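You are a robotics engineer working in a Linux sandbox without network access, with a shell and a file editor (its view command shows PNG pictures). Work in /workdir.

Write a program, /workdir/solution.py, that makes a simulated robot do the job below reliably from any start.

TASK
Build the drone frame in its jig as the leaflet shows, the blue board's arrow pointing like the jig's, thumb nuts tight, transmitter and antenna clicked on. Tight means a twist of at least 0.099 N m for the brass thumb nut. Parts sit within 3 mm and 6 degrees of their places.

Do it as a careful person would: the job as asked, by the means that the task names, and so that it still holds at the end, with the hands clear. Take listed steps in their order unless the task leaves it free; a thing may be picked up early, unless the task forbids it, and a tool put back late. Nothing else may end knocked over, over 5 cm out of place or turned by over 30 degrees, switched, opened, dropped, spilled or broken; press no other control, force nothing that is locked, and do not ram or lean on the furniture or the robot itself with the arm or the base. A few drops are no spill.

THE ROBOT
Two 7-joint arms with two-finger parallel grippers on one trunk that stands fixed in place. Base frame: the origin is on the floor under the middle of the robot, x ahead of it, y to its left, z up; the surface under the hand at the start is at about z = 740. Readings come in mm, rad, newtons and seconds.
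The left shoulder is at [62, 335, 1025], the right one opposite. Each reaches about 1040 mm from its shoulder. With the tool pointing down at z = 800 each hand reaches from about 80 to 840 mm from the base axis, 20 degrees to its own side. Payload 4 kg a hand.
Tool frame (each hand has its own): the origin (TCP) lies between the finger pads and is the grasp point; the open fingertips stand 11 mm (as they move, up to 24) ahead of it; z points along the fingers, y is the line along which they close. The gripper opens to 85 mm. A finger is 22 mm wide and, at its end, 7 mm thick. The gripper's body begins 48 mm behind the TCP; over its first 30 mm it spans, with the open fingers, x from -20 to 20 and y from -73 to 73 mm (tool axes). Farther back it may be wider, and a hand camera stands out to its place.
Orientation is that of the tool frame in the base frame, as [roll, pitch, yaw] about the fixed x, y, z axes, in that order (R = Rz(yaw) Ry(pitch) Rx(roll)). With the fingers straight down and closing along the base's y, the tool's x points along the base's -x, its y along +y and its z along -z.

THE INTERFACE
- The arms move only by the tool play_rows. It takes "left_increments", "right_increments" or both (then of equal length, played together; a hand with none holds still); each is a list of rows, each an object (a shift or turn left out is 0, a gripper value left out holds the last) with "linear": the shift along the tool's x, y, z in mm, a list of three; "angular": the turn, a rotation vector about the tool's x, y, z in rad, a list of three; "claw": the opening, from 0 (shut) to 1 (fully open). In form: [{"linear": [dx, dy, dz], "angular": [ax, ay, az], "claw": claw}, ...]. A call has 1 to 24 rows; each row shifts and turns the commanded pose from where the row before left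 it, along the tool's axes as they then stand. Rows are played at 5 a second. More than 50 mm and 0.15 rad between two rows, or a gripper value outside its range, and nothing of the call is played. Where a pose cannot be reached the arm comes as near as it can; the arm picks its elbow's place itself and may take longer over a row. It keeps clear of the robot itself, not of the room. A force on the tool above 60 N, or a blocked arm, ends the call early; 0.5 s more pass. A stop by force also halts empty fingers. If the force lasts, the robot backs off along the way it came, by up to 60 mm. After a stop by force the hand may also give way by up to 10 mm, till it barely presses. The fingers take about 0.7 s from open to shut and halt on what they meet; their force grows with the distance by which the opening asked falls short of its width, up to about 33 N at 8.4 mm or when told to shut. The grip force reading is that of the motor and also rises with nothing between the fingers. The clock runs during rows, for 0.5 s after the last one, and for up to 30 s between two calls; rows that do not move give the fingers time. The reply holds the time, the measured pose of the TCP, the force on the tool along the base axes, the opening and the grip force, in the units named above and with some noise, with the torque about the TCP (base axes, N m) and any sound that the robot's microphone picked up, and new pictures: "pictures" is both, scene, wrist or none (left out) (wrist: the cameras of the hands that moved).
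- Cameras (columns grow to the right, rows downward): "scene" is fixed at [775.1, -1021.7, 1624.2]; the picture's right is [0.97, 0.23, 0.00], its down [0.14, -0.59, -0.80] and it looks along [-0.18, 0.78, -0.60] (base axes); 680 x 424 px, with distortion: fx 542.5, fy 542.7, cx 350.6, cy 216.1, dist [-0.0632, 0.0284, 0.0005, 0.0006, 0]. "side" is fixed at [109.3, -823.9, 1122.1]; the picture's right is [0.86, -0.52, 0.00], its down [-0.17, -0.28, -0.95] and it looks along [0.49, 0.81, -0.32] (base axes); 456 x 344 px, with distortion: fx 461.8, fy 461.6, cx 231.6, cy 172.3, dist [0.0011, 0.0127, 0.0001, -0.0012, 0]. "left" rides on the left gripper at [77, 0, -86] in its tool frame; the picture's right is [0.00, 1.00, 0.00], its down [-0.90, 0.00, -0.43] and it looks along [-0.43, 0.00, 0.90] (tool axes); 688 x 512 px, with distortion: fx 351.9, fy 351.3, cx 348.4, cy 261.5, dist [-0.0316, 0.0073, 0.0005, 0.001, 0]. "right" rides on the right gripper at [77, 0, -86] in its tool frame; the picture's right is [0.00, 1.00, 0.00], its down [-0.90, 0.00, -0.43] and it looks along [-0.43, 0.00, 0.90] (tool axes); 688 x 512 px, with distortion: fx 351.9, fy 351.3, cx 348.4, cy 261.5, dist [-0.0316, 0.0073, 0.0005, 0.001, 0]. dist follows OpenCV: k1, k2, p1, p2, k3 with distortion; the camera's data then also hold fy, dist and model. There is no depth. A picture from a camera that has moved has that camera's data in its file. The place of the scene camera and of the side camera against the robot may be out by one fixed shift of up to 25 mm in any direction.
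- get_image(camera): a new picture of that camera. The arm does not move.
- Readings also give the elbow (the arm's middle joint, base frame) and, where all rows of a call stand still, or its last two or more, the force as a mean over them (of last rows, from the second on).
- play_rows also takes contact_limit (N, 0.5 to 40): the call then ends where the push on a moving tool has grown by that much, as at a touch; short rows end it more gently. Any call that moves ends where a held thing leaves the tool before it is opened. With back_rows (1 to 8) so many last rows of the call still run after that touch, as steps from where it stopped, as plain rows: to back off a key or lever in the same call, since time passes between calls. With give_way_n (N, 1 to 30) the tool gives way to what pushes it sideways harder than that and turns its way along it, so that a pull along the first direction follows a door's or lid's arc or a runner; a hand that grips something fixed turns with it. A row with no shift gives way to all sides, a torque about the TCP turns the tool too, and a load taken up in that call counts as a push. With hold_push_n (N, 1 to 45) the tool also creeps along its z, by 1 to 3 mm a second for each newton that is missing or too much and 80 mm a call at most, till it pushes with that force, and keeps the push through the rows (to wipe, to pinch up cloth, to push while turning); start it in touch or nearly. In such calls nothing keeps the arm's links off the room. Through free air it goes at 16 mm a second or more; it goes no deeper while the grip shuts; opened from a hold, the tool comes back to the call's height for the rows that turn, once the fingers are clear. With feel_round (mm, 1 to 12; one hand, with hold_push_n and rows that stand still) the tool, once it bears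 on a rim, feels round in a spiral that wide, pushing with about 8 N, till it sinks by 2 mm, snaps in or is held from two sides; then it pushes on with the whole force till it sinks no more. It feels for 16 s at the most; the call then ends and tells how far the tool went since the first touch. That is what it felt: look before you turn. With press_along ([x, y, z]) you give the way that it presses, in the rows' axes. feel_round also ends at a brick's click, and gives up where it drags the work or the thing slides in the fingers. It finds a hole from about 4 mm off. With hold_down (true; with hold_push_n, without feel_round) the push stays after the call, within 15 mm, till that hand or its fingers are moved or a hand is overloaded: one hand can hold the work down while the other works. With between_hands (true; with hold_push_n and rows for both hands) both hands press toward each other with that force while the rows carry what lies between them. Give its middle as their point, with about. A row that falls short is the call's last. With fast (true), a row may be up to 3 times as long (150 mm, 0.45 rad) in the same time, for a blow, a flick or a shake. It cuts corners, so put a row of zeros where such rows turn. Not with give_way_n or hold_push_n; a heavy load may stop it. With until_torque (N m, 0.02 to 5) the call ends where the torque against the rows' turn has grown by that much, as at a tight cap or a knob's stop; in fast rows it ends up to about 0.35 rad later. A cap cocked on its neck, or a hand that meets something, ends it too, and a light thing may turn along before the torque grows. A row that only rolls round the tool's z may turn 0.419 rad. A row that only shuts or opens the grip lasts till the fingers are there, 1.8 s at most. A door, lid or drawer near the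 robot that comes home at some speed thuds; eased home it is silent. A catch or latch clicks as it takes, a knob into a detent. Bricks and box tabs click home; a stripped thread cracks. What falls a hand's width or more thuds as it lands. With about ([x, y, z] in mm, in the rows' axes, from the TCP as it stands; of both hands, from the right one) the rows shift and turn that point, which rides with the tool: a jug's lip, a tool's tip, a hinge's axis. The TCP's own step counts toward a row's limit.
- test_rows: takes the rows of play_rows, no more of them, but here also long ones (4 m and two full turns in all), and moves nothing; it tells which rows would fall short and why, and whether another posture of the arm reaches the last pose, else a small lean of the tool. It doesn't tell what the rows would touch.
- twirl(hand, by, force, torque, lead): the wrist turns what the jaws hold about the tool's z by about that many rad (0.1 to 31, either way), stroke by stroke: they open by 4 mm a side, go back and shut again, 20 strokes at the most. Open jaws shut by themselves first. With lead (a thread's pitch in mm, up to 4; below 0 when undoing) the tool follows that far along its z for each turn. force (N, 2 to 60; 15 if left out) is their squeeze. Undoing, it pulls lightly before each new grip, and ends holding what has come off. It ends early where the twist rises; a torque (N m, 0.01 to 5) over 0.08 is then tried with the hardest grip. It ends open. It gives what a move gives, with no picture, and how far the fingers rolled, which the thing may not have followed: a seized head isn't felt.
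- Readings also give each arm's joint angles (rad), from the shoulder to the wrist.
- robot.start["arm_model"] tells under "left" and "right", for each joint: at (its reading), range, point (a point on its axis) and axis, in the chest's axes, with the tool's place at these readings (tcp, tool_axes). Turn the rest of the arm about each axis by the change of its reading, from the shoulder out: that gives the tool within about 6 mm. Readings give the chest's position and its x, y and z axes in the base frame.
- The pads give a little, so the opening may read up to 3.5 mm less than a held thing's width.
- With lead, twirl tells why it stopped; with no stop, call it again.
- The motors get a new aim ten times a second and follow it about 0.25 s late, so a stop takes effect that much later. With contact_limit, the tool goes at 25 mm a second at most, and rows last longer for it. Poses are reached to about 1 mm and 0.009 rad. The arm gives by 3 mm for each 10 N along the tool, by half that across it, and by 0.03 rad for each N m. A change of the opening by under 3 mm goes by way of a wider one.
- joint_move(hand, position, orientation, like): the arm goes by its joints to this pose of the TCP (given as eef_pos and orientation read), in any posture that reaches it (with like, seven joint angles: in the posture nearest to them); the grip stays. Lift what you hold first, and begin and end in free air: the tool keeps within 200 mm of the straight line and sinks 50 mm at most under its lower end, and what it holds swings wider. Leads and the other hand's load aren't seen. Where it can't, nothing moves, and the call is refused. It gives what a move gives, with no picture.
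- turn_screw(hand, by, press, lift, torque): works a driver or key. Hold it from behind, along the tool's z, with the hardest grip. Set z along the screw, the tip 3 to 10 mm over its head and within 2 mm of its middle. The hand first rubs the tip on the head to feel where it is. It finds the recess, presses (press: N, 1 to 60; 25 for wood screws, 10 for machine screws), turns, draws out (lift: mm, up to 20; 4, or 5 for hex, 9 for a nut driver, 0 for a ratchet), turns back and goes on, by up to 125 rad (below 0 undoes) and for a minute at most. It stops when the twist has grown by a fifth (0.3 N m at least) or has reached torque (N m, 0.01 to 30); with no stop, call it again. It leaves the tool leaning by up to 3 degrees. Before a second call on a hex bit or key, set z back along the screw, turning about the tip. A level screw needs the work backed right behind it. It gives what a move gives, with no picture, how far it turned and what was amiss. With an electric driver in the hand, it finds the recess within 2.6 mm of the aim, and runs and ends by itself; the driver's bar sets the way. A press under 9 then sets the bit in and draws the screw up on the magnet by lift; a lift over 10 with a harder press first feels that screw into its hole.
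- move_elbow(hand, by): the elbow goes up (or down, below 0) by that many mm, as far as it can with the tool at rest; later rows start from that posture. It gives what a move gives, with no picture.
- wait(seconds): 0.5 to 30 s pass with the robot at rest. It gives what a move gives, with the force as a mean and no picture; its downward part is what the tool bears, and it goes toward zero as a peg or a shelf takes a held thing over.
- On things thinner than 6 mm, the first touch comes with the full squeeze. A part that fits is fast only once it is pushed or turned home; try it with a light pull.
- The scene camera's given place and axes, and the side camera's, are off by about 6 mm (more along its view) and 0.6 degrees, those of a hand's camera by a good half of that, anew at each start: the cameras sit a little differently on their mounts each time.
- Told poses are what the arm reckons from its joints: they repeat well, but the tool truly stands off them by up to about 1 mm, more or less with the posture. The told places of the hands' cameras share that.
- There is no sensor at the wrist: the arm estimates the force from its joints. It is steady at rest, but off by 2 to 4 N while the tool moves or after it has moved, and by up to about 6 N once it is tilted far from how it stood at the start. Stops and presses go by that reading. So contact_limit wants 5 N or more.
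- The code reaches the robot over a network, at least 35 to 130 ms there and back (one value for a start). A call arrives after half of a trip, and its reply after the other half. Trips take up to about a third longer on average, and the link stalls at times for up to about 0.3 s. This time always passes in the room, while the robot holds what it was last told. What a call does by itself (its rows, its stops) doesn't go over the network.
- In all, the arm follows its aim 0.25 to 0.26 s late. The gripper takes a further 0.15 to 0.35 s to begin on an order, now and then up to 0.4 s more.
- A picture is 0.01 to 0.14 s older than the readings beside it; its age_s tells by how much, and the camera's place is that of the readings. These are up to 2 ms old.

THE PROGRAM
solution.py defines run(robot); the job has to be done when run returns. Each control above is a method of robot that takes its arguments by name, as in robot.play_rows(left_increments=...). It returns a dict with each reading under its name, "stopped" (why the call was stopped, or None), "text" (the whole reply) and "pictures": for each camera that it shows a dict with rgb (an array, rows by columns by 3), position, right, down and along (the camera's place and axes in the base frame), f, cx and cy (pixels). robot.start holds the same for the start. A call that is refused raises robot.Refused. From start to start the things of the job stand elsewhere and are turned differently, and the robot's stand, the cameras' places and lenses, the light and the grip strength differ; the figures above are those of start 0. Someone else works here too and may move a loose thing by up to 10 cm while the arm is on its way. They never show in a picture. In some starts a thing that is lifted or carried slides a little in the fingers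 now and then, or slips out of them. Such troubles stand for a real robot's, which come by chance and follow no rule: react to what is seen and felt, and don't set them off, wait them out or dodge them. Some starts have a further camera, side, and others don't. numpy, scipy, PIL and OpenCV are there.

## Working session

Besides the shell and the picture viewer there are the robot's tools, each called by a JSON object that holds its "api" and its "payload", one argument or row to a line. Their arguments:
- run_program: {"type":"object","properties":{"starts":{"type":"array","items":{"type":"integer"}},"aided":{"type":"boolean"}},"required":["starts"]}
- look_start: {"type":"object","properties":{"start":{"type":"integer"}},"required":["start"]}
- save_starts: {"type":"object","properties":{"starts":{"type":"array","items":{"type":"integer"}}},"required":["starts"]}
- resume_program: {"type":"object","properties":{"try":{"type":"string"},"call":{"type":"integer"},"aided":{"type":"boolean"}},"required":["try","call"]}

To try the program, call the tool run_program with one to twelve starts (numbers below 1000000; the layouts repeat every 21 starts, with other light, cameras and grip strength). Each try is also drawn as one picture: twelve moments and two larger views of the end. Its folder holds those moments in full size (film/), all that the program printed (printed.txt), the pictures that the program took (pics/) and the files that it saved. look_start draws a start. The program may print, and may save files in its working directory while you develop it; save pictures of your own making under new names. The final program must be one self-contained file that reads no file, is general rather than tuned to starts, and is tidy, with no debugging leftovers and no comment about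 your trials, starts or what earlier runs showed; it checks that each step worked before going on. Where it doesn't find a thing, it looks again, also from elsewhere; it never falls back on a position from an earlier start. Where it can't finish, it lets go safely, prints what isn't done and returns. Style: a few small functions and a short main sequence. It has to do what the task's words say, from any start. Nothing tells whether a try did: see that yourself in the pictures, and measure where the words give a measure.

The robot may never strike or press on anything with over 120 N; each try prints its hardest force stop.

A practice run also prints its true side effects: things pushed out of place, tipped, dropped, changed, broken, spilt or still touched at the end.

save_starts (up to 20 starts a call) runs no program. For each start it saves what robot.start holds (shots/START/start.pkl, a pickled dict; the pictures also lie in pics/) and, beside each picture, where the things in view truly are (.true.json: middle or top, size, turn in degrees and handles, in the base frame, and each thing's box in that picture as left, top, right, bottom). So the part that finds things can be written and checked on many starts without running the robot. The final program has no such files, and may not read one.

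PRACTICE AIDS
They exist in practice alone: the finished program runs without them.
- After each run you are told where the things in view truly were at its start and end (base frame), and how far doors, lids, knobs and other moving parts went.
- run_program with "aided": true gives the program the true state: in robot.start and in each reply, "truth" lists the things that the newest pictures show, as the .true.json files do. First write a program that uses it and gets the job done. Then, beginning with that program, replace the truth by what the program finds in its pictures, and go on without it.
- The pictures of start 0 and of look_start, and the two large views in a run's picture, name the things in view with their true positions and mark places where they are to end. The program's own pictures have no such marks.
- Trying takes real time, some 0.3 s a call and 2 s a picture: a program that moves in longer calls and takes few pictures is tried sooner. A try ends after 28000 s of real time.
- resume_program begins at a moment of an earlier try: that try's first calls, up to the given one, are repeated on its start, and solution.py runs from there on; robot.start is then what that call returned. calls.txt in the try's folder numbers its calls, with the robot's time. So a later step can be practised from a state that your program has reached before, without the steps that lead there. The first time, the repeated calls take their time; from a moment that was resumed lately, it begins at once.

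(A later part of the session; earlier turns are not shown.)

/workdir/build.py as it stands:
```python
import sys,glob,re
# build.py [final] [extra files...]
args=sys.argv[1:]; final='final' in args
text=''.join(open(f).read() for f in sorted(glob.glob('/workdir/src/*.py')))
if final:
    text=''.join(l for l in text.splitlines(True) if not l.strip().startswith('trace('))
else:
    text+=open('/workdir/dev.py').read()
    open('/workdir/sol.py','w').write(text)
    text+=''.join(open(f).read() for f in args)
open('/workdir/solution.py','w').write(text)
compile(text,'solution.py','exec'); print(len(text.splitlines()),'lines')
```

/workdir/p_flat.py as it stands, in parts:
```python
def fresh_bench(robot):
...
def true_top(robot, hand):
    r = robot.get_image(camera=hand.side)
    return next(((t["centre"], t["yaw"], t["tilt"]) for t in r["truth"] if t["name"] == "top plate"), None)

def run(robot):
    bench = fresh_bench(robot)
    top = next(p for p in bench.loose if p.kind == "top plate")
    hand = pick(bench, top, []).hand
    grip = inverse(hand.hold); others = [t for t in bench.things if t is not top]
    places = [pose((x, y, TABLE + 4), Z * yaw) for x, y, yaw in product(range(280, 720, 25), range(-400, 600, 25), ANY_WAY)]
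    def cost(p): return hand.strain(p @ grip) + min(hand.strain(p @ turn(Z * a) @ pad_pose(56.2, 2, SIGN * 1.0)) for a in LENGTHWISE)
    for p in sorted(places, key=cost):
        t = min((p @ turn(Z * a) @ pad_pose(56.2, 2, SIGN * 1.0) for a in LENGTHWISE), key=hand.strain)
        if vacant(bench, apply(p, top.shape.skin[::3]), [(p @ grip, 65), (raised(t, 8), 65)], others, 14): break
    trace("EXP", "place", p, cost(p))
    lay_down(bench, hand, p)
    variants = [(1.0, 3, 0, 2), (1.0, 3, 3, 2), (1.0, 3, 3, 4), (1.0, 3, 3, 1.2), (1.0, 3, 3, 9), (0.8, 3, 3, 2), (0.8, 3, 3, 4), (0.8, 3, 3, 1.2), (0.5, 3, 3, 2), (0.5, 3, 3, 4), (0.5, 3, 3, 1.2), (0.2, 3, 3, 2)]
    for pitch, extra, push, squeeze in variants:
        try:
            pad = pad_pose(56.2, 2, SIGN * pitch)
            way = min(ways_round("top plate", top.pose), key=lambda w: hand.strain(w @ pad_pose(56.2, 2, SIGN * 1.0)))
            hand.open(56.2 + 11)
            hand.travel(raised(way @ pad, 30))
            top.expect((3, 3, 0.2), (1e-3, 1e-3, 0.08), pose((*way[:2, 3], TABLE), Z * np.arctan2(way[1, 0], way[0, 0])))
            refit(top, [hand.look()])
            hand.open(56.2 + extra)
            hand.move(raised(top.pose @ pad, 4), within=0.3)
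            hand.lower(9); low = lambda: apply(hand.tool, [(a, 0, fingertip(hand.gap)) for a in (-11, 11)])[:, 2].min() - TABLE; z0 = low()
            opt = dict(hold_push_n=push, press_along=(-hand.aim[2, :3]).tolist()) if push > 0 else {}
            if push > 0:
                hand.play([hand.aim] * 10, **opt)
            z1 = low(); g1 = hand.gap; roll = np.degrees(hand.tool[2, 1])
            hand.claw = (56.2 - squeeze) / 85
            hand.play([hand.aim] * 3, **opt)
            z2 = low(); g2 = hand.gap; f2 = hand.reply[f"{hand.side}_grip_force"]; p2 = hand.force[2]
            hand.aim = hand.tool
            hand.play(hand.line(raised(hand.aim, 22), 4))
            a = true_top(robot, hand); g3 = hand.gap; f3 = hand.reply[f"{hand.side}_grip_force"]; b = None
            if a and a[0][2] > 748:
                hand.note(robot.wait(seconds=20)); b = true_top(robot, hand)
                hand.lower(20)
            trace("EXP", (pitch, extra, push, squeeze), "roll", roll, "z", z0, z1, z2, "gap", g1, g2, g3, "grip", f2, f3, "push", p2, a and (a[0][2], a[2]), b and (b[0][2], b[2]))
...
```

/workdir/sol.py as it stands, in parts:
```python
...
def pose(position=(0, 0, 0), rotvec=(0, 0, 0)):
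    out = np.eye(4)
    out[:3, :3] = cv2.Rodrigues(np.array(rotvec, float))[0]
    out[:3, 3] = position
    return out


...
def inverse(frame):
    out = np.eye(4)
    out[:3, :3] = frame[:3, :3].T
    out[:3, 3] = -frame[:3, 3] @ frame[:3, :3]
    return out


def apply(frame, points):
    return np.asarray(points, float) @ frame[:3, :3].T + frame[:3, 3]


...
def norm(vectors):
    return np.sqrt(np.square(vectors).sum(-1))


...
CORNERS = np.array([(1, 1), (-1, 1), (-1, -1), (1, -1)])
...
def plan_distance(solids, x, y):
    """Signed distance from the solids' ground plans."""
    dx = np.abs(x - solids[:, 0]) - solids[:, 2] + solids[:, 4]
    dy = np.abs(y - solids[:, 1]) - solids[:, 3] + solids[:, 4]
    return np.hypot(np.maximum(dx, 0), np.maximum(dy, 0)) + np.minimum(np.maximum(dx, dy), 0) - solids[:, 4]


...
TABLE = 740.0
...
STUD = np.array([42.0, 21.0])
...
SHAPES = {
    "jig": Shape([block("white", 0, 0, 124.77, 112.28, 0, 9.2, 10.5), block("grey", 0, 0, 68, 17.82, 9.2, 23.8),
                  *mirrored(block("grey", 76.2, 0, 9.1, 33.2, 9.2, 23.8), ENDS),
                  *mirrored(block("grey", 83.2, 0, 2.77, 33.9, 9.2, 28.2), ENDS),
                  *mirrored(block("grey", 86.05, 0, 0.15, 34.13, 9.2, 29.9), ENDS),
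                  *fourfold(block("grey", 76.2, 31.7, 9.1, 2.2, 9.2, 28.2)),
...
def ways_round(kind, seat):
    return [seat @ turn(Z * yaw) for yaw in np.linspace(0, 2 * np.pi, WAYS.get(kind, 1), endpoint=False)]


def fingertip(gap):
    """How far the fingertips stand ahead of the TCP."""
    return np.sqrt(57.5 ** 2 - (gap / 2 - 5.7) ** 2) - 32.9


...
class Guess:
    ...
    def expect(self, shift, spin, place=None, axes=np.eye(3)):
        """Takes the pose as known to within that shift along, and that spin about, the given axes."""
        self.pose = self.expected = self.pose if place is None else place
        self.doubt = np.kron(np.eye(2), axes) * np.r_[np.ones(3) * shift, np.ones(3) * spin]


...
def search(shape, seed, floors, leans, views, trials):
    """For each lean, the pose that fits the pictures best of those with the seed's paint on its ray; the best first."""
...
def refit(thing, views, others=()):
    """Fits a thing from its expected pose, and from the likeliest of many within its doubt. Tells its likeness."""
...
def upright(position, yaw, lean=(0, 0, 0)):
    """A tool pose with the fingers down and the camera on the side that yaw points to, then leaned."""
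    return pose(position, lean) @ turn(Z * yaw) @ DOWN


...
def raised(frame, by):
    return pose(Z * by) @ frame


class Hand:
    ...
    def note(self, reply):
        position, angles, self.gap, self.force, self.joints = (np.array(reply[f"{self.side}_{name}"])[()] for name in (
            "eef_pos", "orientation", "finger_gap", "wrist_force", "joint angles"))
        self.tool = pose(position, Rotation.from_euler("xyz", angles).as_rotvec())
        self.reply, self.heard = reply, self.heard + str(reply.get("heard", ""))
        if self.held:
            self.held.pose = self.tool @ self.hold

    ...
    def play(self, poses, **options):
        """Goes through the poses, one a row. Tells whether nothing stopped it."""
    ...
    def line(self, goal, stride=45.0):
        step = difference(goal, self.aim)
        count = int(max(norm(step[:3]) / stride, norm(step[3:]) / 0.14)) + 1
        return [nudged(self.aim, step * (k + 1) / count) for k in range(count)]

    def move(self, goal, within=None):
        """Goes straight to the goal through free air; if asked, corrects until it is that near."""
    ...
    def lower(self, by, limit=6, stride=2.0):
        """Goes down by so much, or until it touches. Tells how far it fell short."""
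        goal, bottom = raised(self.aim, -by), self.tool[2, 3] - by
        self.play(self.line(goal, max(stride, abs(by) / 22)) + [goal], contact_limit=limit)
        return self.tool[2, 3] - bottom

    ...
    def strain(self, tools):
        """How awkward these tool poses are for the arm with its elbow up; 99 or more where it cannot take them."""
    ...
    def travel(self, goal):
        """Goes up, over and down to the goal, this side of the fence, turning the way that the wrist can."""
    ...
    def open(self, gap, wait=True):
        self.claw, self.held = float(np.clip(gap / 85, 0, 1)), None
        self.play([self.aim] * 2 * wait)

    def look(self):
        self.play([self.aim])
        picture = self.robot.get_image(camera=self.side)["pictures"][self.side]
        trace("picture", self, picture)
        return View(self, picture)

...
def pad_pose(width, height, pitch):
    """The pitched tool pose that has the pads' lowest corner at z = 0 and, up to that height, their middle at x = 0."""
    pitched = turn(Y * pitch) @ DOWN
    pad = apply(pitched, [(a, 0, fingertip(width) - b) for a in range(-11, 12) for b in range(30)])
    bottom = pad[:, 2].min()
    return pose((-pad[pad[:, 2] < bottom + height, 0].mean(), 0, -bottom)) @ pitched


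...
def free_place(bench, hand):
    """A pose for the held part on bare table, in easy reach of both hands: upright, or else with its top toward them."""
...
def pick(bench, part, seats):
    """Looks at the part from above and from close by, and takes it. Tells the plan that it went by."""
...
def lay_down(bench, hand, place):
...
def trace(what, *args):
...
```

```bash
cd /workdir && W=170 ./ex 036
```

```text
== runs/036_start147
23.9 place [305.00 -275.00 744.00 y22.5 t0,0] 2.19
== runs/036_start153
26.6 place [480.00 -250.00 744.00 y-157.5 t0,0] 2.09
87.0 [1.00,3,0,2] roll 0.05 z 0.27 0.27 0.17 gap 59.80 56.10 56.10 grip 6.50 5.60 push 4.20 [759.00,0] [759.00,0]
129.4 [1.00,3,3,2] roll -0.05 z 0.30 0.36 0.25 gap 59.80 56.10 56.10 grip 6.40 5.40 push 2.80 [759.00,0] [759.00,0]
169.7 [1.00,3,3,4] roll 0.05 z 0.34 0.33 0.32 gap 59.80 56.10 56.10 grip 12.50 12.00 push 3.60 [761.00,0] [761.00,0]
208.8 [1.00,3,3,1.20] roll 0.05 z 0.30 0.25 0.19 gap 59.50 56.10 56.10 grip 4.80 3.80 push 3.50 [761.00,0] [761.00,0]
250.7 [1.00,3,3,9] roll 0.05 z 0.13 0.13 0.52 gap 59.80 56.10 56.10 grip 28.10 28.40 push 3.30 [760.00,0] [760.00,0]
292.7 [0.80,3,3,2] roll 0.06 z 0.01 0.01 0.05 gap 59.20 56.10 56.10 grip 5.00 4.80 push 3.40 [759.00,0] [759.00,0]
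332.1 [0.80,3,3,4] roll 0.06 z 0.21 0.21 0.44 gap 60.50 56.10 56.10 grip 14.20 14.50 push 3.60 [759.00,0] [758.00,0]
374.0 [0.80,3,3,1.20] roll 0.06 z 0.26 0.26 0.35 gap 59.50 56.10 56.10 grip 3.30 3.80 push 3.10 [761.00,0] [761.00,0]
420.2 [0.50,3,3,2] roll 0.03 z 0.06 0.02 0.31 gap 59.80 56.10 56.10 grip 5.10 4.60 push 3.60 [761.00,0] [761.00,0]
463.9 [0.50,3,3,4] roll 0.08 z 0.16 0.26 0.51 gap 59.50 56.10 56.10 grip 12.20 12.80 push 2.50 [762.00,0] [762.00,0]
503.7 [0.50,3,3,1.20] roll 0.03 z 0.10 0.12 0.31 gap 58.80 56.10 56.10 grip 2.70 2.20 push 3.60 [761.00,0] [761.00,0]
545.7 [0.20,3,3,2] roll -0.09 z 0.09 -0.04 0.36 gap 59.80 56.10 56.10 grip 4.30 5.00 push 2.80 [761.00,0] [761.00,0]
== runs/036_start162
24.2 place [705.00 400.00 744.00 y90.0 t0,0] 2.19
88.9 [1.00,3,0,2] roll -0.05 z -0.72 -0.72 -0.64 gap 60.00 56.00 56.00 grip 4.40 3.40 push 5.10 [760.00,0] [759.00,0]
132.9 [1.00,3,3,2] roll 0.02 z -0.54 -0.82 -0.86 gap 60.00 56.00 56.00 grip 3.50 2.80 push 3.70 [761.00,0] [761.00,0]
178.6 [1.00,3,3,4] roll -0.11 z -0.68 -0.68 -0.37 gap 60.00 56.00 56.00 grip 10.10 10.90 push 1.30 [761.00,0] [761.00,0]
223.9 [1.00,3,3,1.20] roll 0.02 z -0.79 -0.74 -0.72 gap 59.60 56.00 56.00 grip 2.40 2.60 push 3.70 [760.00,0] [760.00,0]
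263.8 [1.00,3,3,9] roll -0.05 z -0.73 -0.74 -0.67 gap 60.00 56.00 56.00 grip 24.80 24.80 push 3.90 [760.00,0] [759.00,0]
305.4 [0.80,3,3,2] roll -0.06 z -0.94 -0.94 -0.77 gap 59.60 56.00 56.00 grip 4.80 4.70 push 3.50 [759.00,0] [759.00,0]
345.5 [0.80,3,3,4] roll -0.06 z -0.81 -0.81 -0.61 gap 60.40 56.00 56.00 grip 7.90 7.80 push 4.70 [760.00,0] [760.00,0]
384.9 [0.80,3,3,1.20] roll -0.06 z -0.65 -0.68 -0.79 gap 60.00 56.00 56.00 grip 2.60 2.30 push 2.70 [761.00,0] [761.00,0]
431.1 [0.50,3,3,2] roll -0.08 z -1.00 -1.02 -0.91 gap 59.60 56.00 56.00 grip 5.30 4.20 push 2.60 [760.00,0] [760.00,0]
473.8 [0.50,3,3,4] roll -0.08 z -1.24 -1.15 -0.81 gap 60.40 56.00 56.00 grip 8.00 8.00 push 2.50 [760.00,0] [760.00,0]
518.8 [0.50,3,3,1.20] roll -0.03 z -0.83 -0.83 -0.71 gap 60.00 56.00 56.00 grip 2.10 2.50 push 3.80 [762.00,0] [761.00,0]
565.0 [0.20,3,3,2] roll -0.09 z -0.65 -0.69 -0.76 gap 60.00 56.00 56.00 grip 4.00 4.30 push 2.70 [762.00,0] [762.00,0]
```

```bash
cd /workdir
python - <<'E'
s=open('p_flat.py').read()
s=s[:s.index('def run(robot)')]+'''def run(robot):
    bench = fresh_bench(robot)
    top = next(p for p in bench.loose if p.kind == "top plate")
    hand = pick(bench, top, []).hand
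    lay_down(bench, hand, free_place(bench, hand))
    for squeeze, pitch, lift in [(56, .4, 0), (56, .2, 0), (56, -.4, 0), (56, -.2, 0), (56, .4, -2), (56, .2, -2), (56, .4, 2), (56, .2, 2), (56, .3, 1), (56, -.3, 1), (4, .2, 0), (4, -.2, 0), (4, .4, 0), (4, -.4, -2), (4, .2, -2)]:
        try:
            pad = pad_pose(56.2, 2, pitch)
            way = min(ways_round("top plate", top.pose), key=lambda w: hand.strain(w @ pad))
            hand.open(56.2 + 11)
            hand.travel(raised(way @ pad, 30))
            top.expect((3, 3, 0.2), (1e-3, 1e-3, 0.08), pose((*way[:2, 3], TABLE), Z * np.arctan2(way[1, 0], way[0, 0])))
            refit(top, [hand.look()])
            hand.move(raised(top.pose @ pad, 3), within=0.6)
            hand.lower(12); low = lambda: apply(hand.tool, [(a, 0, fingertip(hand.gap)) for a in (-11, 11)])[:, 2].min() - TABLE; z0 = low()
            roll = np.degrees(hand.tool[2, 1])
            if lift: hand.play([raised(hand.aim, lift)])
            hand.open(56 - squeeze)
            z2 = low(); g2 = hand.gap; f2 = hand.reply[f"{hand.side}_grip_force"]; p2 = hand.force[2]
            hand.play(hand.line(raised(hand.tool, 22), 28))
            a = true_top(robot, hand); g3 = hand.gap; f3 = hand.reply[f"{hand.side}_grip_force"]; b = None
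            if a and a[0][2] > 748:
                hand.note(robot.wait(seconds=8)); b = true_top(robot, hand)
                hand.lower(21)
            trace("EXP", (squeeze, pitch, lift), "roll", roll, "z", z0, z2, "gap", g2, g3, "grip", f2, f3, "push", p2, a and (a[0][2], a[2]), b and (b[0][2], b[2]))
            hand.open(67)
            hand.move(raised(hand.aim, 25))
        except Failed as e:
            trace("TROUBLE", e)
'''
open('p_flat.py','w').write(s)
E
python build.py p_flat.py
```

```text
1743 lines
```

{"api": "run_program", "payload": {
  "starts": [153,162],
  "aided": true
}}

```text
start 153: the program ran to its end; ended at 423 s after 251 calls; force stops 0; side effects: none; picture: runs/037_start153/film.png
truly, at the start (base frame, mm): bottom plate middle [426.0, 128.0, 771.0], turned -95.0 degrees; middle plate middle [546.0, 167.0, 763.0], turned 102.0 degrees; top plate middle [672.0, 145.0, 754.0], turned -90.0 degrees; orange motor arm middle [688.0, -262.0, 757.0], turned -111.0 degrees; orange motor arm middle [400.0, -153.0, 757.0], turned 26.0 degrees; silver motor arm middle [430.0, -64.0, 757.0], turned -9.0 degrees; silver motor arm middle [765.0, -252.0, 757.0], turned 93.0 degrees; purple spacer middle [631.0, -171.0, 764.0], turned -14.0 degrees; purple spacer middle [491.0, -145.0, 755.0], turned -150.0 degrees; purple spacer middle [795.0, -367.0, 755.0], turned 16.0 degrees; purple spacer middle [515.0, -294.0, 755.0], turned -101.0 degrees; red speed controller middle [548.0, 313.0, 754.0], turned -91.0 degrees; blue flight controller middle [740.0, 338.0, 744.0], turned -78.0 degrees; orange camera middle [959.0, 233.0, 750.0], turned -35.0 degrees; brass thumb nut middle [513.0, -398.0, 753.0], turned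 76.0 degrees; brass thumb nut middle [724.0, -519.0, 745.0], turned -37.0 degrees
truly, at the end (base frame, mm): bottom plate middle [426.0, 128.0, 771.0], turned -95.0 degrees; middle plate middle [546.0, 167.0, 763.0], turned 102.0 degrees; top plate middle [321.0, 23.0, 742.0], turned -23.0 degrees; orange motor arm middle [688.0, -262.0, 757.0], turned -111.0 degrees; orange motor arm middle [400.0, -153.0, 757.0], turned 26.0 degrees; silver motor arm middle [430.0, -64.0, 757.0], turned -9.0 degrees; silver motor arm middle [765.0, -252.0, 757.0], turned 93.0 degrees; purple spacer middle [631.0, -171.0, 764.0], turned -14.0 degrees; purple spacer middle [491.0, -145.0, 755.0], turned -150.0 degrees; purple spacer middle [795.0, -367.0, 755.0], turned 16.0 degrees; purple spacer middle [515.0, -294.0, 755.0], turned -101.0 degrees; red speed controller middle [548.0, 313.0, 754.0], turned -91.0 degrees; blue flight controller middle [740.0, 338.0, 744.0], turned -78.0 degrees; orange camera middle [959.0, 233.0, 750.0], turned -35.0 degrees; brass thumb nut middle [513.0, -398.0, 753.0], turned 76.0 degrees; brass thumb nut middle [724.0, -519.0, 745.0], turned -37.0 degrees

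start 162: the program ran to its end; ended at 426 s after 259 calls; force stops 0; side effects: none; picture: runs/037_start162/film.png
truly, at the start (base frame, mm): bottom plate middle [460.0, 244.0, 765.0], turned -90.0 degrees; middle plate middle [507.0, 39.0, 757.0], turned -90.0 degrees; top plate middle [734.0, 294.0, 754.0], turned -79.0 degrees; orange motor arm middle [391.0, -205.0, 757.0], turned -98.0 degrees; orange motor arm middle [765.0, 51.0, 757.0], turned 86.0 degrees; silver motor arm middle [599.0, -182.0, 757.0], turned 87.0 degrees; silver motor arm middle [686.0, -201.0, 757.0], turned -50.0 degrees; purple spacer middle [819.0, -354.0, 755.0], turned 168.0 degrees; purple spacer middle [693.0, -3.0, 764.0], turned -49.0 degrees; purple spacer middle [490.0, -187.0, 755.0], turned -15.0 degrees; purple spacer middle [444.0, -36.0, 755.0], turned -12.0 degrees; red speed controller middle [435.0, 441.0, 754.0], turned -119.0 degrees; blue flight controller middle [560.0, 271.0, 752.0], turned 68.0 degrees; orange camera middle [875.0, 406.0, 750.0], turned 143.0 degrees; brass thumb nut middle [601.0, 102.0, 754.0], turned 143.0 degrees; brass thumb nut middle [742.0, -396.0, 745.0], turned -129.0 degrees
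truly, at the end (base frame, mm): bottom plate middle [460.0, 244.0, 765.0], turned -90.0 degrees; middle plate middle [507.0, 39.0, 757.0], turned -90.0 degrees; top plate middle [405.0, 25.0, 742.0], turned -113.0 degrees; orange motor arm middle [391.0, -205.0, 757.0], turned -98.0 degrees; orange motor arm middle [765.0, 51.0, 757.0], turned 86.0 degrees; silver motor arm middle [599.0, -182.0, 757.0], turned 87.0 degrees; silver motor arm middle [686.0, -201.0, 757.0], turned -50.0 degrees; purple spacer middle [819.0, -354.0, 755.0], turned 168.0 degrees; purple spacer middle [693.0, -3.0, 764.0], turned -49.0 degrees; purple spacer middle [490.0, -187.0, 755.0], turned -15.0 degrees; purple spacer middle [444.0, -36.0, 755.0], turned -12.0 degrees; red speed controller middle [435.0, 441.0, 754.0], turned -119.0 degrees; blue flight controller middle [560.0, 271.0, 752.0], turned 68.0 degrees; orange camera middle [875.0, 406.0, 750.0], turned 143.0 degrees; brass thumb nut middle [601.0, 102.0, 754.0], turned 143.0 degrees; brass thumb nut middle [742.0, -396.0, 745.0], turned -129.0 degrees
```

```bash
cd /workdir && W=170 ./ex 037
```

```text
== runs/037_start153
60.4 [56,0.40,0] roll -0.02 z 0.03 0.23 gap 56.10 56.10 grip 35.70 35.50 push 5.50 [764.00,0] [764.00,0]
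84.4 [56,0.20,0] roll 0.02 z 0.24 0.06 gap 56.10 56.10 grip 35.30 35.80 push 7.80 [764.00,0] [763.00,0]
113.2 [56,-0.40,0] roll 0.08 z -0.06 0.04 gap 56.10 56.10 grip 35.20 35.50 push 7.40 [764.00,1] [764.00,1]
144.1 [56,-0.20,0] roll 0.02 z -0.19 0.22 gap 56.10 56.10 grip 36.00 35.50 push 7.00 [764.00,0] [764.00,0]
168.6 [56,0.40,-2] roll -0.08 z 0.13 0.34 gap 56.10 56.10 grip 35.60 35.40 push 10.70 [764.00,0] [764.00,0]
192.6 [56,0.20,-2] roll 0.09 z -0.16 0.21 gap 56.10 56.10 grip 35.50 36.30 push 11.60 [764.00,0] [764.00,0]
217.5 [56,0.40,2] roll -0.08 z 0.05 0.42 gap 56.10 56.10 grip 35.80 35.80 push 3.50 [763.00,0] [764.00,0]
241.3 [56,0.20,2] roll 0.02 z -0.20 0.13 gap 56.10 56.10 grip 35.60 35.80 push 2.30 [764.00,0] [764.00,0]
264.6 [56,0.30,1] roll 0.09 z 0.06 0.27 gap 56.10 56.10 grip 35.90 35.70 push 6.10 [764.00,0] [764.00,0]
289.0 [56,-0.30,1] roll -0.02 z 0.08 0.26 gap 56.10 56.10 grip 35.60 35.30 push 5.00 [764.00,0] [764.00,0]
311.9 [4,0.20,0] roll 0.02 z 0.03 0.18 gap 56.10 56.10 grip 9.70 9.10 push 6.40 [764.00,0] [764.00,0]
337.1 [4,-0.20,0] roll -0.03 z 0.15 0.01 gap 56.10 56.10 grip 10.90 10.80 push 6.30 [763.00,0] [764.00,0]
360.3 [4,0.40,0] roll -0.02 z -0.12 0.34 gap 56.10 56.10 grip 10.20 10.50 push 7.30 [764.00,0] [764.00,0]
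389.2 [4,-0.40,-2] roll 0.08 z 0.06 0.24 gap 56.10 56.10 grip 9.30 9.10 push 10.50 [764.00,0] [764.00,0]
420.1 [4,0.20,-2] roll 0.09 z -0.07 0.09 gap 56.10 56.10 grip 12.70 12.60 push 10.90 [764.00,0] [764.00,0]
== runs/037_start162
62.7 [56,0.40,0] roll 0.08 z -0.57 -0.20 gap 56.00 56.00 grip 26.00 26.00 push 4.90 [763.00,0] [763.00,0]
90.9 [56,0.20,0] roll -0.03 z -0.63 -0.36 gap 56.00 56.00 grip 25.60 25.30 push 6.20 [764.00,0] [764.00,0]
122.0 [56,-0.40,0] roll -0.03 z -0.79 -0.19 gap 56.00 56.00 grip 25.60 26.00 push 6.40 [764.00,0] [764.00,0]
151.7 [56,-0.20,0] roll 0.03 z -0.52 -0.19 gap 56.00 56.00 grip 24.80 25.60 push 5.60 [764.00,0] [764.00,0]
176.9 [56,0.40,-2] roll -0.03 z -0.58 -0.20 gap 56.00 56.00 grip 25.80 25.90 push 9.50 [764.00,0] [764.00,0]
201.5 [56,0.20,-2] roll 0.09 z -0.61 -0.36 gap 56.00 56.00 grip 25.20 25.40 push 10.30 [764.00,0] [764.00,0]
226.3 [56,0.40,2] roll 0.08 z -0.69 -0.06 gap 55.60 55.60 grip 24.70 24.80 push -0.20 [763.00,0] [763.00,0]
251.5 [56,0.20,2] roll -0.03 z -0.61 -0.38 gap 56.00 56.00 grip 25.50 25.40 push 2.70 [764.00,0] [764.00,0]
273.5 [56,0.30,1] roll 0.09 z -0.83 -0.33 gap 56.00 56.00 grip 25.90 25.40 push 3.00 [765.00,0] [764.00,0]
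299.4 [56,-0.30,1] roll 0.09 z -0.46 -0.23 gap 56.00 56.00 grip 26.10 26.20 push 5.60 [763.00,0] [763.00,0]
323.5 [4,0.20,0] roll 0.09 z -0.71 -0.58 gap 56.00 56.00 grip 9.00 9.00 push 6.70 [761.00,0] [761.00,0]
346.6 [4,-0.20,0] roll -0.03 z -0.52 -0.38 gap 56.00 56.00 grip 7.60 7.30 push 6.40 [764.00,0] [764.00,0]
372.7 [4,0.40,0] roll 0.02 z -0.48 -0.38 gap 56.00 56.00 grip 7.80 7.50 push 4.00 [764.00,0] [764.00,0]
399.1 [4,-0.40,-2] roll 0.14 z -0.40 -0.38 gap 56.00 56.00 grip 10.00 9.10 push 13.70 [764.00,0] [764.00,0]
423.8 [4,0.20,-2] roll -0.03 z -0.64 -0.45 gap 56.00 56.00 grip 10.10 9.30 push 8.20 [764.00,0] [764.00,0]
```

```bash
cd /workdir
W=75 ./ex 034 | grep -E "==|pair|place|done part" | awk '/==/{n=0} /done part/{n=99} {if(n++<13) print}' | cut -c1-72 | paste - - | column -t -s$'\t'; cat t_v.py | head -50
```

```text
from off import *
ims=[]
sol.trace=lambda w,*a: print('  ',*map(fmt,a)) if w=='EXP' else None
for r in (148,149,152,154,157,165,166,167):
    b=sol.resume_bench(None,f'018_start{r}',5)
    plate,top=(next(p for p in b.loose if p.kind==k) for k in ('middle plate','top plate'))
    rel=inverse(plate.pose)@top.pose
    print(r,fmt(rel),clearance(top.skin[top.shape.skin[:, 2] > 3], [plate]).min().round(1),lying_on(b,plate) and lying_on(b,plate).kind)
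    for h in b.hands: h.tool=h.aim
    plan=best_plan(b,plate,[]); h=plan.hand; h.held,h.hold,h.gap=plate,inverse(plan.grip.pose),plan.grip.width
    im=np.zeros((450,360,3),np.uint8)
    g=np.stack(np.meshgrid(np.arange(360)*2+150.,450-np.arange(450)*2.),-1); g=np.concatenate([g,np.full((450,360,1),TABLE)],-1); best=np.full((450,360),1e9)
    for v in b.views:
        px=v.pixels(g); d=norm(px-(344,200))+1e6*((px[...,1]>340)|(px[...,1]<0)); m=d<best; best[m]=d[m]; im[m]=sample(bgr(v),px)[m]
    P=lambda p:(int((p[0]-150)/2),int((450-p[1])/2))
    for st,col in ((0,(0,0,255)),(1,(255,0,0))):
        t=time.time(); line=line_of_pull(plate,top,st)
        try:
            place=pulling_place(b,h,top,line); print('    ',line.round().tolist(),round(time.time()-t,1),'s')
            for p in np.vstack([apply(place,plate.shape.skin),apply(place@rel,top.shape.skin)]): cv2.circle(im,P(p),1,col,-1)
            cv2.line(im,*map(P,apply(place,line)),(0,255,0),2)
        except Failed as e: print('   ',e,time.time()-t)
    ims.append(im); del b
grid(ims,4)bash: column: command not found
```

```bash
cd /workdir && for d in runs/034_start*; do echo -n "${d#*start}: "; grep -E "EXP (pair|done part)" $d/log.txt | awk '/done part/{print "DONE@"$1; exit} {gsub(/[\[\]y]/,""); s=sprintf("%.0f,%.0f,%.0f",$4,$5,$7); if(NR==1) s=s"(z"$6")"; if (NR==1|| (($4-px)^2+($5-py)^2>4)) printf "%s@%d ", s,$1; px=$4;py=$5}'; echo; done; ./tg 034_start148 0 700 12 | head -24
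```

```text
121: 16,13,-173(z-1.32)@155 15,15,-172@332 14,17,-173@508 26,23,5@821 13,22,5@858 12,26,3@985 
122: -24,38,-51(z-1.34)@148 -24,44,-49@323 -24,50,-46@497 -23,53,-47@700 1,112,-51@816 DONE@816.5

148: 33,10,-102(z-1.15)@19 35,10,-101@300 38,9,-100@698 45,8,-98@1720 
149: -54,-22,72(z-1.42)@15 -62,-30,71@308 -59,-22,71@340 -71,-23,71@642 -81,-28,71@828 -86,-40,72@978 -82,-28,72@1015 -88,-28,73@1148 -156,-93,82@1315 DONE@1315.0

152: 48,-12,167(z-1.88)@17 50,-16,-13@245 56,-22,-13@492 59,-26,167@722 66,-33,166@1015 96,-85,163@1301 DONE@1301.9

154: 40,6,-85(z-1.25)@16 47,4,-83@431 50,5,98@620 72,5,104@1012 103,5,111@1214 DONE@1214.1

157: -27,-42,83(z-0.70)@17 -28,-104,86@284 DONE@284.4

165: 46,8,-12(z-0.99)@21 49,11,170@376 51,13,171@540 52,14,172@691 
166: -80,-7,-133(z-0.92)@19 -100,-10,-133@239 -160,-31,-126@376 DONE@376.4

167: -5,-9,73(z-1.41)@20 -12,-30,82@299 -7,-46,85@486 26,-103,93@622 DONE@622.8

89.2 -5.72 [0.4,0.1,-0.5] [-2.7,6.2,41.2] [4.35,-1.09,0.84] -6.86
125.6 10.60 [5.8,27.9,-8.8] [-1.3,-19.4,41.3] [0.07,-0.02,0.84] -25.54
161.5 27.69 [7.8,28.2,-0.5] [-2.9,-19.2,41.3] [-1.99,0.5,-1.16] -26.53
197.5 29.13 [12.1,28.3,11.0] [-2.7,-19.6,41.2] [-0.44,0.11,-0.66] -26.48
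233.4 29.44 [12.4,28.4,15.2] [-3.1,-19.1,41.1] [-0.02,0.0,-0.46] -26.17
269.4 30.10 [11.4,28.1,16.4] [-2.9,-18.9,40.9] [0.12,-0.03,0.14] -25.66
371.5 5.92 [0.2,-14.3,-4.7] [-2.4,5.4,41.2] [0.75,0.0,0.17] -7.29
407.6 11.21 [1.2,-29.1,-10.6] [-3.1,20.7,40.9] [-0.08,-0.0,0.17] -17.58
443.6 17.51 [0.4,-21.5,-5.4] [-0.6,15.5,35.8] [-0.02,-0.0,-0.23] -14.18
479.5 29.71 [-1.0,-30.1,-4.9] [-1.2,19.6,41.0] [-0.59,-0.0,-0.33] -16.78
515.5 30.01 [0.4,-30.3,-4.6] [-1.7,19.9,40.3] [0.41,0.0,-0.03] -17.18
551.5 30.41 [-1.2,-29.3,-4.5] [-2.4,20.5,41.2] [0.31,0.0,-0.03] -17.48
587.5 31.51 [0.7,-30.9,-5.5] [-3.3,19.9,40.8] [0.0,0.0,-0.03] -17.48
623.5 32.31 [0.3,-30.1,-4.9] [-3.1,19.7,41.5] [0.1,0.0,-0.03] -17.28
659.5 32.71 [0.6,-29.9,-5.1] [-3.0,19.8,42.3] [-0.0,-0.0,-0.03] -16.98
681.7 31.82 [0.4,-1.6,-0.3] [-1.1,12.5,43.0] [0.7,0.0,0.27] -12.58
```

```bash
cd /workdir && export OMP_NUM_THREADS=1 && cat off.py | head -40 && cat > t_rate.py <<'E'
from off import *
import re
def P(s):
    m=re.search(r'\[(\S+) (\S+) (\S+) y(\S+) ([tl])(\S+),(\S+?)\]',s); v=[float(m.group(i)) for i in (1,2,3,4,6,7)]
    return upright(v[:3],np.radians(v[3]),np.radians([v[4],v[5],0])) if m.group(5)=='l' else pose(v[:3],Z*np.radians(v[3]))
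M,T=SHAPES['middle plate'],SHAPES['top plate']
g=np.array(list(product(np.arange(-51,52,2),np.arange(-27,28,2),(0,))))
H=np.c_[CORNERS*STUD,[0]*4]
for d in sorted(glob.glob('runs/034_start*')):
    print(d); cur=None
    for l in open(d+'/log.txt'):
        w=l.split()
        if len(w)<2: continue
        if w[1]=='located' and 'middle' in l: mid=P(l)
        elif w[1]=='located' and 'top' in l: top=P(l)
        elif 'hold_down' in l and w[1]=='.':
            tool=P(l); c=min((apply(tool,(a,0,fingertip(0))) for a in(-11,11)),key=lambda p:p[2]); cur=dict(m=mid,t=top,c=c,tug=[],t0=float(w[0]))
        elif w[1]=='tug' and cur:
            f=eval(re.search(r'\[.*?\]',l).group(0)); cur['tug'].append((float(w[0]),float(w[2]),np.hypot(f[0],f[1]),f[2]))
        elif 'EXP pair' in l and cur:
            a=inverse(cur['m'])@cur['t']; b=inverse(mid)@top; t=np.array(cur['tug']).reshape(-1,4); t=t[t[:,2]>26]
            s=apply(a,g); ov=plan_distance(M.solids[:1],*s.T[:2])<0; pad=plan_distance(T.solids[1:],*g.T[:2])<0
            holes=(plan_distance(M.solids[:1],*apply(a,H).T[:2])<4).sum(),(plan_distance(T.solids[:1],*apply(inverse(a),H).T[:2])<4).sum(),(plan_distance(T.solids[1:],*apply(inverse(a),H).T[:2])<4).sum()
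            cm,ct=apply(inverse(cur['m']),cur['c']),apply(inverse(cur['t']),cur['c'])
            if len(t)>12:
              k=t[6:]; print(f"  t{cur['t0']:5.0f} rel {a[0,3]:4.0f},{a[1,3]:4.0f} spot beyond {plan_distance(M.solids[:1],*cm[:2])[0]:4.0f} padd {plan_distance(T.solids[1:],*ct[:2])[0]:4.0f} area {ov.sum()*4:5d} pad {(ov&pad).sum()*4:5d} holes {tuple(map(int,holes))} load {len(t)*3:4d}s moved {(b-a)[:2,3].round()} rate {norm((b-a)[:2,3])/len(t)/3:.3f} span {np.median(np.diff(k[::3,1])/np.diff(k[::3,0])):.3f} fz {np.median(t[:,3]):.0f}")
            cur=None
E
python t_rate.py
```

```text
# offline helpers
import sol, pickle, glob, types, time
from sol import *
from rect import pack
sol.trace=lambda *a: None
fmt=sol._fmt
def views(run, which=None, hands=None):
    hands={} if hands is None else hands; out=[]
    fs=sorted(glob.glob(f'/workdir/runs/{run}/v[0-9]*.pkl')) if which is None else [f'/workdir/runs/{run}/v{i:03d}.pkl' for i in which]
    for f in fs:
        d=pickle.load(open(f,'rb')); p=d['picture']; p['rgb']=cv2.imdecode(p['rgb'],1)
        h=hands.setdefault(d['side'],Hand.__new__(Hand))
        if not hasattr(h,'side'):
            h.side=d['side']; h.edge=690; h.mount=d['mount']; h.mounting=Guess(d['mounting'],1e-4,1e-6); h.shoulder=np.array([61,335 if h.side=='left' else -335,1025.]); h.grey=d.get('grey')
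        h.gap=d['gap']; h.tool=d.get('tool',camera_pose(p)@inverse(h.mount)); out.append(View(h,p))
    return out
def bgr(v,gamma=0.8): return (255*(v.rgb/255)**gamma).astype(np.uint8)[...,::-1].copy()
def overlay(v,things,others=(),centre=None,half=None,size=400):
    if half is None: A=np.array([[size/688,0,0],[0,size/688,0]]); wh=(size,size*512//688)
    else:
        c=v.pixels(things[0].middle if centre is None else centre); s=size/2/half; A=np.array([[s,0,size/2-s*c[0]],[0,s,size/2-s*c[1]]]); wh=(size,size)
    im=cv2.warpAffine(bgr(v),A,wh,flags=cv2.INTER_CUBIC)
    for t in things:
        pts=v.edges(t,t.near([*things,*others]),2)[0]
        for p in v.pixels(pts): cv2.circle(im,tuple(np.int32((p@A[:,:2].T+A[:,2])*16)),9,(0,255,0),-1,cv2.LINE_AA,4)
    return im
def grid(ims,n,out='/workdir/view/a.png'): pack([ims[i:i+n] for i in range(0,len(ims),n)],out)
def surveyed(s,run='009'):
    vs=views(f'{run}_start{s}'); k,m=pickle.load(open(f'/workdir/view/det{s}.pkl','rb'))
    for h,p in zip((vs[0].hand,vs[6].hand),m): h.grey=table_colour([v for v in vs if v.hand is h]); h.mounting.expect(1e-4,1e-6,p)
    for v in vs: v.error.expect(.4,.001)
    return vs,[Thing(*a) for a in k]
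def surveyed2(s):
    vs=views(f'010_start{s}'); k,m=pickle.load(open(f'/workdir/view/cal{s}.pkl','rb'))
    for h,p in zip((vs[0].hand,vs[9].hand),m): h.grey=table_colour([v for v in vs[:18] if v.hand is h]); h.mounting.expect(1e-4,1e-6,p)
    for v in vs: v.error.expect(.6,.002)
    return vs,[Thing(*a) for a in k]
import re
def parse(line):
    m=re.search(r'<([a-z ]+) \[(\S+) (\S+) (\S+) y(\S+) ([tl])(\S+),(\S+)\]>',line); k=m.group(1); x,y,z,yaw,a,b=map(float,m.group(2,3,4,5,7,8))
runs/034_start121
  t  207 rel   16,  13 spot beyond    8 padd    2 area  4492 pad  1724 holes (3, 1, 1) load   42s moved [-1.  2.] rate 0.052 span 0.232 fz -1
  t  724 rel   14,  19 spot beyond   13 padd    2 area  3864 pad  1412 holes (2, 2, 1) load   48s moved [12.  4.] rate 0.261 span 0.135 fz 3
runs/034_start122
runs/034_start148
  t   86 rel   33,  10 spot beyond  -25 padd   -7 area  3220 pad  1620 holes (1, 2, 2) load  159s moved [2. 1.] rate 0.016 span 0.024 fz 11
  t  365 rel   35,  10 spot beyond  -27 padd   -9 area  3204 pad  1592 holes (1, 2, 2) load  285s moved [ 3. -1.] rate 0.012 span 0.022 fz -5
  t  765 rel   38,   9 spot beyond  -21 padd   -6 area  3204 pad  1636 holes (1, 2, 2) load  195s moved [ 1. -0.] rate 0.004 span 0.017 fz -5
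  t 1092 rel   39,   9 spot beyond  -28 padd   -7 area  3200 pad  1640 holes (1, 2, 2) load  138s moved [1. 0.] rate 0.009 span 0.011 fz 11
  t 1349 rel   40,   9 spot beyond  -22 padd   -5 area  3188 pad  1620 holes (1, 2, 2) load  327s moved [ 5. -2.] rate 0.016 span 0.017 fz -1
runs/034_start149
  t   74 rel  -54, -22 spot beyond   -9 padd   -1 area  3096 pad  1164 holes (2, 2, 1) load  186s moved [-8. -8.] rate 0.061 span 0.050 fz -9
  t  358 rel  -59, -22 spot beyond   -5 padd   -1 area  2956 pad  1172 holes (2, 2, 1) load  237s moved [-11.  -2.] rate 0.048 span 0.071 fz -6
  t  693 rel  -71, -23 spot beyond  -11 padd   -6 area  2356 pad   892 holes (2, 2, 0) load   90s moved [-11.  -5.] rate 0.129 span 0.130 fz 16
  t 1202 rel  -88, -28 spot beyond   23 padd   -2 area  1264 pad   280 holes (1, 0, 0) load   57s moved [-67. -65.] rate 1.643 span 0.231 fz -7
runs/034_start152
  t   84 rel   47, -12 spot beyond    6 padd    2 area  3864 pad  1744 holes (2, 2, 1) load   81s moved [ 3. -4.] rate 0.058 span 0.113 fz 9
  t  297 rel   50, -15 spot beyond    1 padd   -4 area  3472 pad  1608 holes (2, 1, 1) load  156s moved [ 6. -6.] rate 0.053 span 0.125 fz -1
  t  548 rel   56, -22 spot beyond   10 padd   -2 area  2784 pad  1204 holes (1, 1, 1) load   87s moved [ 3. -4.] rate 0.060 span 0.169 fz -3
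  t  775 rel   59, -26 spot beyond   18 padd    1 area  2388 pad   944 holes (1, 1, 1) load  162s moved [ 7. -7.] rate 0.062 span 0.101 fz 11
  t 1070 rel   66, -33 spot beyond   33 padd    8 area  1748 pad   552 holes (1, 1, 1) load  195s moved [ 30. -53.] rate 0.313 span 0.164 fz 12
runs/034_start154
  t   82 rel   40,   5 spot beyond  -25 padd   -4 area  3160 pad  1756 holes (0, 2, 2) load  114s moved [2. 0.] rate 0.016 span 0.015 fz 5
  t  290 rel   42,   6 spot beyond  -27 padd  -15 area  3156 pad  1744 holes (0, 2, 2) load   84s moved [ 5. -1.] rate 0.067 span 0.197 fz -8
  t  483 rel   47,   4 spot beyond  -21 padd   -8 area  3164 pad  1796 holes (0, 2, 2) load   51s moved [3. 1.] rate 0.057 span 0.191 fz -10
  t  691 rel   50,   6 spot beyond  -25 padd  -14 area  3128 pad  1748 holes (0, 2, 2) load  285s moved [22. -1.] rate 0.077 span 0.096 fz -6
  t 1068 rel   72,   5 spot beyond  -20 padd   -5 area  1948 pad  1264 holes (0, 1, 0) load   96s moved [31. -0.] rate 0.323 span 0.295 fz -8
runs/034_start157
  t   82 rel  -27, -42 spot beyond   12 padd  -12 area  2116 pad   428 holes (2, 1, 1) load  159s moved [ -0. -62.] rate 0.390 span 0.091 fz 2
runs/034_start165
  t  245 rel   46,   9 spot beyond   -8 padd   -3 area  3928 pad  1844 holes (1, 2, 1) load   42s moved [3. 2.] rate 0.082 span 0.426 fz -9
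runs/034_start166
  t   76 rel  -80,  -7 spot beyond   12 padd   -4 area  2192 pad   864 holes (1, 1, 0) load  120s moved [-20.  -4.] rate 0.166 span 0.233 fz 1
runs/034_start167
  t   82 rel   -5,  -9 spot beyond    1 padd    6 area  3292 pad  1656 holes (1, 0, 0) load  171s moved [ -7. -21.] rate 0.130 span 0.159 fz 13
  t  351 rel  -12, -30 spot beyond   22 padd   -7 area  2792 pad   860 holes (2, 1, 0) load   87s moved [  5. -16.] rate 0.195 span 0.243 fz -3
```

```bash
cd /workdir && ./tg 034_start121 200 300 2 | head -12; echo; ./tg 034_start165 240 320 2 | head -11; echo; ./tg 034_start122 200 320 2 | head -12; echo; grep -E "hold_down" runs/034_start122/log.txt | cut -c1-260 | head -3; for s in 121 122 165; do grep -c "60 N" runs/034_start$s/log.txt; done; W=100 ./ex 034 | awk '/==/{p=/121|165/} p' | grep -E "==|TROUBLE" | cut -c1-70 | paste - - | head -16
```

```text
210.5 -0.03 [0.9,-5.6,-3.7] [-4.4,-4.0,39.8] [-0.19,0.05,-1.77] -4.41
216.9 5.68 [-3.0,-18.2,-5.0] [0.4,8.2,41.3] [2.47,-0.6,-0.77] -12.81
222.9 7.28 [-5.1,-24.6,-5.3] [1.8,13.7,40.5] [2.25,-0.55,-1.07] -16.71
229.0 8.34 [-5.7,-26.7,-3.1] [2.5,15.1,39.8] [0.9,-0.22,-0.77] -17.63
235.1 9.43 [-6.2,-27.9,-3.8] [3.1,16.8,40.8] [0.66,-0.16,-0.97] -19.13
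241.3 10.21 [-7.2,-27.2,-1.3] [3.3,17.9,40.5] [0.45,-0.11,-0.47] -19.25
247.3 11.40 [-7.7,-27.4,-0.8] [3.7,17.4,40.5] [0.23,-0.06,-0.37] -19.08
253.4 12.90 [-7.6,-26.8,-0.4] [4.3,18.4,40.3] [-0.01,0.0,-0.57] -18.77
259.5 14.77 [-8.6,-26.3,1.4] [4.3,17.5,39.8] [-0.07,0.02,-0.47] -18.01
265.6 15.64 [-8.3,-27.7,1.3] [4.5,17.9,39.9] [-0.26,0.06,-0.47] -18.33
271.7 16.75 [0.5,0.7,-1.6] [5.2,9.4,41.5] [-0.6,0.15,-0.77] -14.08
276.0 50.57 [1.3,0.5,-2.9] [4.9,9.3,41.7] [1.64,-0.4,0.73] -14.08

247.8 -0.17 [2.7,9.5,-5.6] [-6.5,1.2,40.6] [0.36,-0.1,-0.18] -1.93
253.9 5.84 [4.2,19.8,-8.8] [-6.3,-10.0,40.8] [1.74,-0.49,-0.18] -7.71
259.8 6.72 [4.8,23.7,-8.4] [-6.1,-14.1,42.1] [1.91,-0.53,-0.28] -10.22
265.7 7.30 [4.6,27.3,-9.0] [-5.8,-18.2,41.5] [1.05,-0.29,-0.18] -11.64
271.6 7.51 [5.5,28.8,-10.5] [-5.8,-19.0,41.0] [0.7,-0.19,0.22] -12.74
277.5 9.06 [4.8,27.9,-10.5] [-5.6,-19.0,41.2] [0.68,-0.19,0.12] -12.20
283.4 10.37 [5.7,26.1,-10.2] [-4.6,-17.1,41.3] [-0.17,0.05,0.02] -11.13
289.3 22.33 [5.8,23.4,-6.0] [-4.0,-13.5,40.1] [-1.18,0.33,-3.28] -9.41
295.2 23.17 [5.8,25.1,-4.5] [-5.5,-14.5,41.6] [-0.8,0.22,-2.38] -10.40
301.1 23.83 [5.2,26.6,-1.0] [-5.4,-16.8,41.5] [-0.28,0.08,-1.98] -11.21
307.0 24.52 [5.8,27.7,1.1] [-5.5,-17.7,41.0] [-0.07,0.02,-1.58] -11.63

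204.9 -0.11 [2.3,6.3,-2.3] [-5.8,4.5,40.5] [0.27,-0.07,-0.2] -1.58
211.0 7.30 [2.6,14.4,-3.1] [-2.5,-6.0,39.5] [2.33,-0.56,-1.0] -6.39
217.0 12.29 [1.5,21.3,-2.7] [-2.5,-12.3,39.8] [3.35,-0.81,-1.2] -11.82
222.9 13.71 [2.7,25.8,-1.1] [-2.8,-14.4,41.4] [1.22,-0.3,-1.8] -13.09
228.8 14.78 [3.4,27.4,0.5] [-3.4,-15.4,40.9] [0.57,-0.14,-1.1] -13.79
234.7 16.02 [4.1,27.0,0.8] [-3.1,-16.3,40.4] [0.17,-0.04,-0.8] -14.11
240.6 17.87 [4.5,27.3,2.3] [-2.6,-16.8,40.5] [-0.66,0.16,-0.9] -14.11
246.5 19.38 [4.5,26.6,1.7] [-2.6,-17.1,40.4] [-0.81,0.2,-0.7] -14.32
252.4 22.07 [4.8,26.4,3.3] [-2.4,-17.6,40.4] [-0.35,0.08,-0.8] -13.91
258.3 23.57 [0.3,0.2,2.2] [-2.2,-11.0,40.6] [-0.5,0.12,-0.8] -8.61
262.5 61.14 [0.8,1.6,1.7] [-2.2,-10.9,40.7] [2.06,-0.5,2.3] -8.61
264.4 60.26 [0.9,-0.1,0.4] [-2.3,-10.9,40.7] [0.97,-0.23,1.3] -8.61

  201.6    . l 12 {'hold_push_n': 42, 'hold_down': True} [378.80 35.00 768.40 y76.5 l-13.9,3.4] e(0.70 -0.60 -1.10 -0.21 -0.12 0.10) g0.0 F[-7.6, 7.3, 40.7] q[0.7, 0.7, 0.2, 2.0, -0.8, 0.5, -1.2]  
  381.2    . l 12 {'hold_push_n': 42, 'hold_down': True} [381.90 37.20 767.60 y75.5 l-14.2,3.5] e(0.30 -0.90 -1.30 -0.31 -0.04 -0.03) g0.0 F[-7.9, 7.1, 42.7] q[0.7, 0.7, 0.2, 2.0, -0.8, 0.5, -1.2]  
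  607.5    . l 12 {'hold_push_n': 42, 'hold_down': True} [380.60 37.60 769.00 y75.6 l-13.9,3.1] e(0.30 -0.60 -0.80 -0.15 -0.36 -0.13) g0.0 F[-6.8, 6.0, 42.9] q[0.7, 0.7, 0.2, 2.0, -0.8, 0.5, -1.2]  
116
0
26
== runs/034_start121	299.3 TROUBLE the top plate is not where it was
474.8 TROUBLE the top plate is not where it was	639.9 TROUBLE the top plate is not where it was
954.2 TROUBLE the top plate is not where it was	1158.1 TROUBLE the top plate is not where it was
== runs/034_start165	154.5 TROUBLE the top plate is not where it was
342.5 TROUBLE the top plate is not where it was	511.9 TROUBLE the top plate is not where it was
664.8 TROUBLE the top plate is not where it was	810.5 TROUBLE the top plate is not where it was
```

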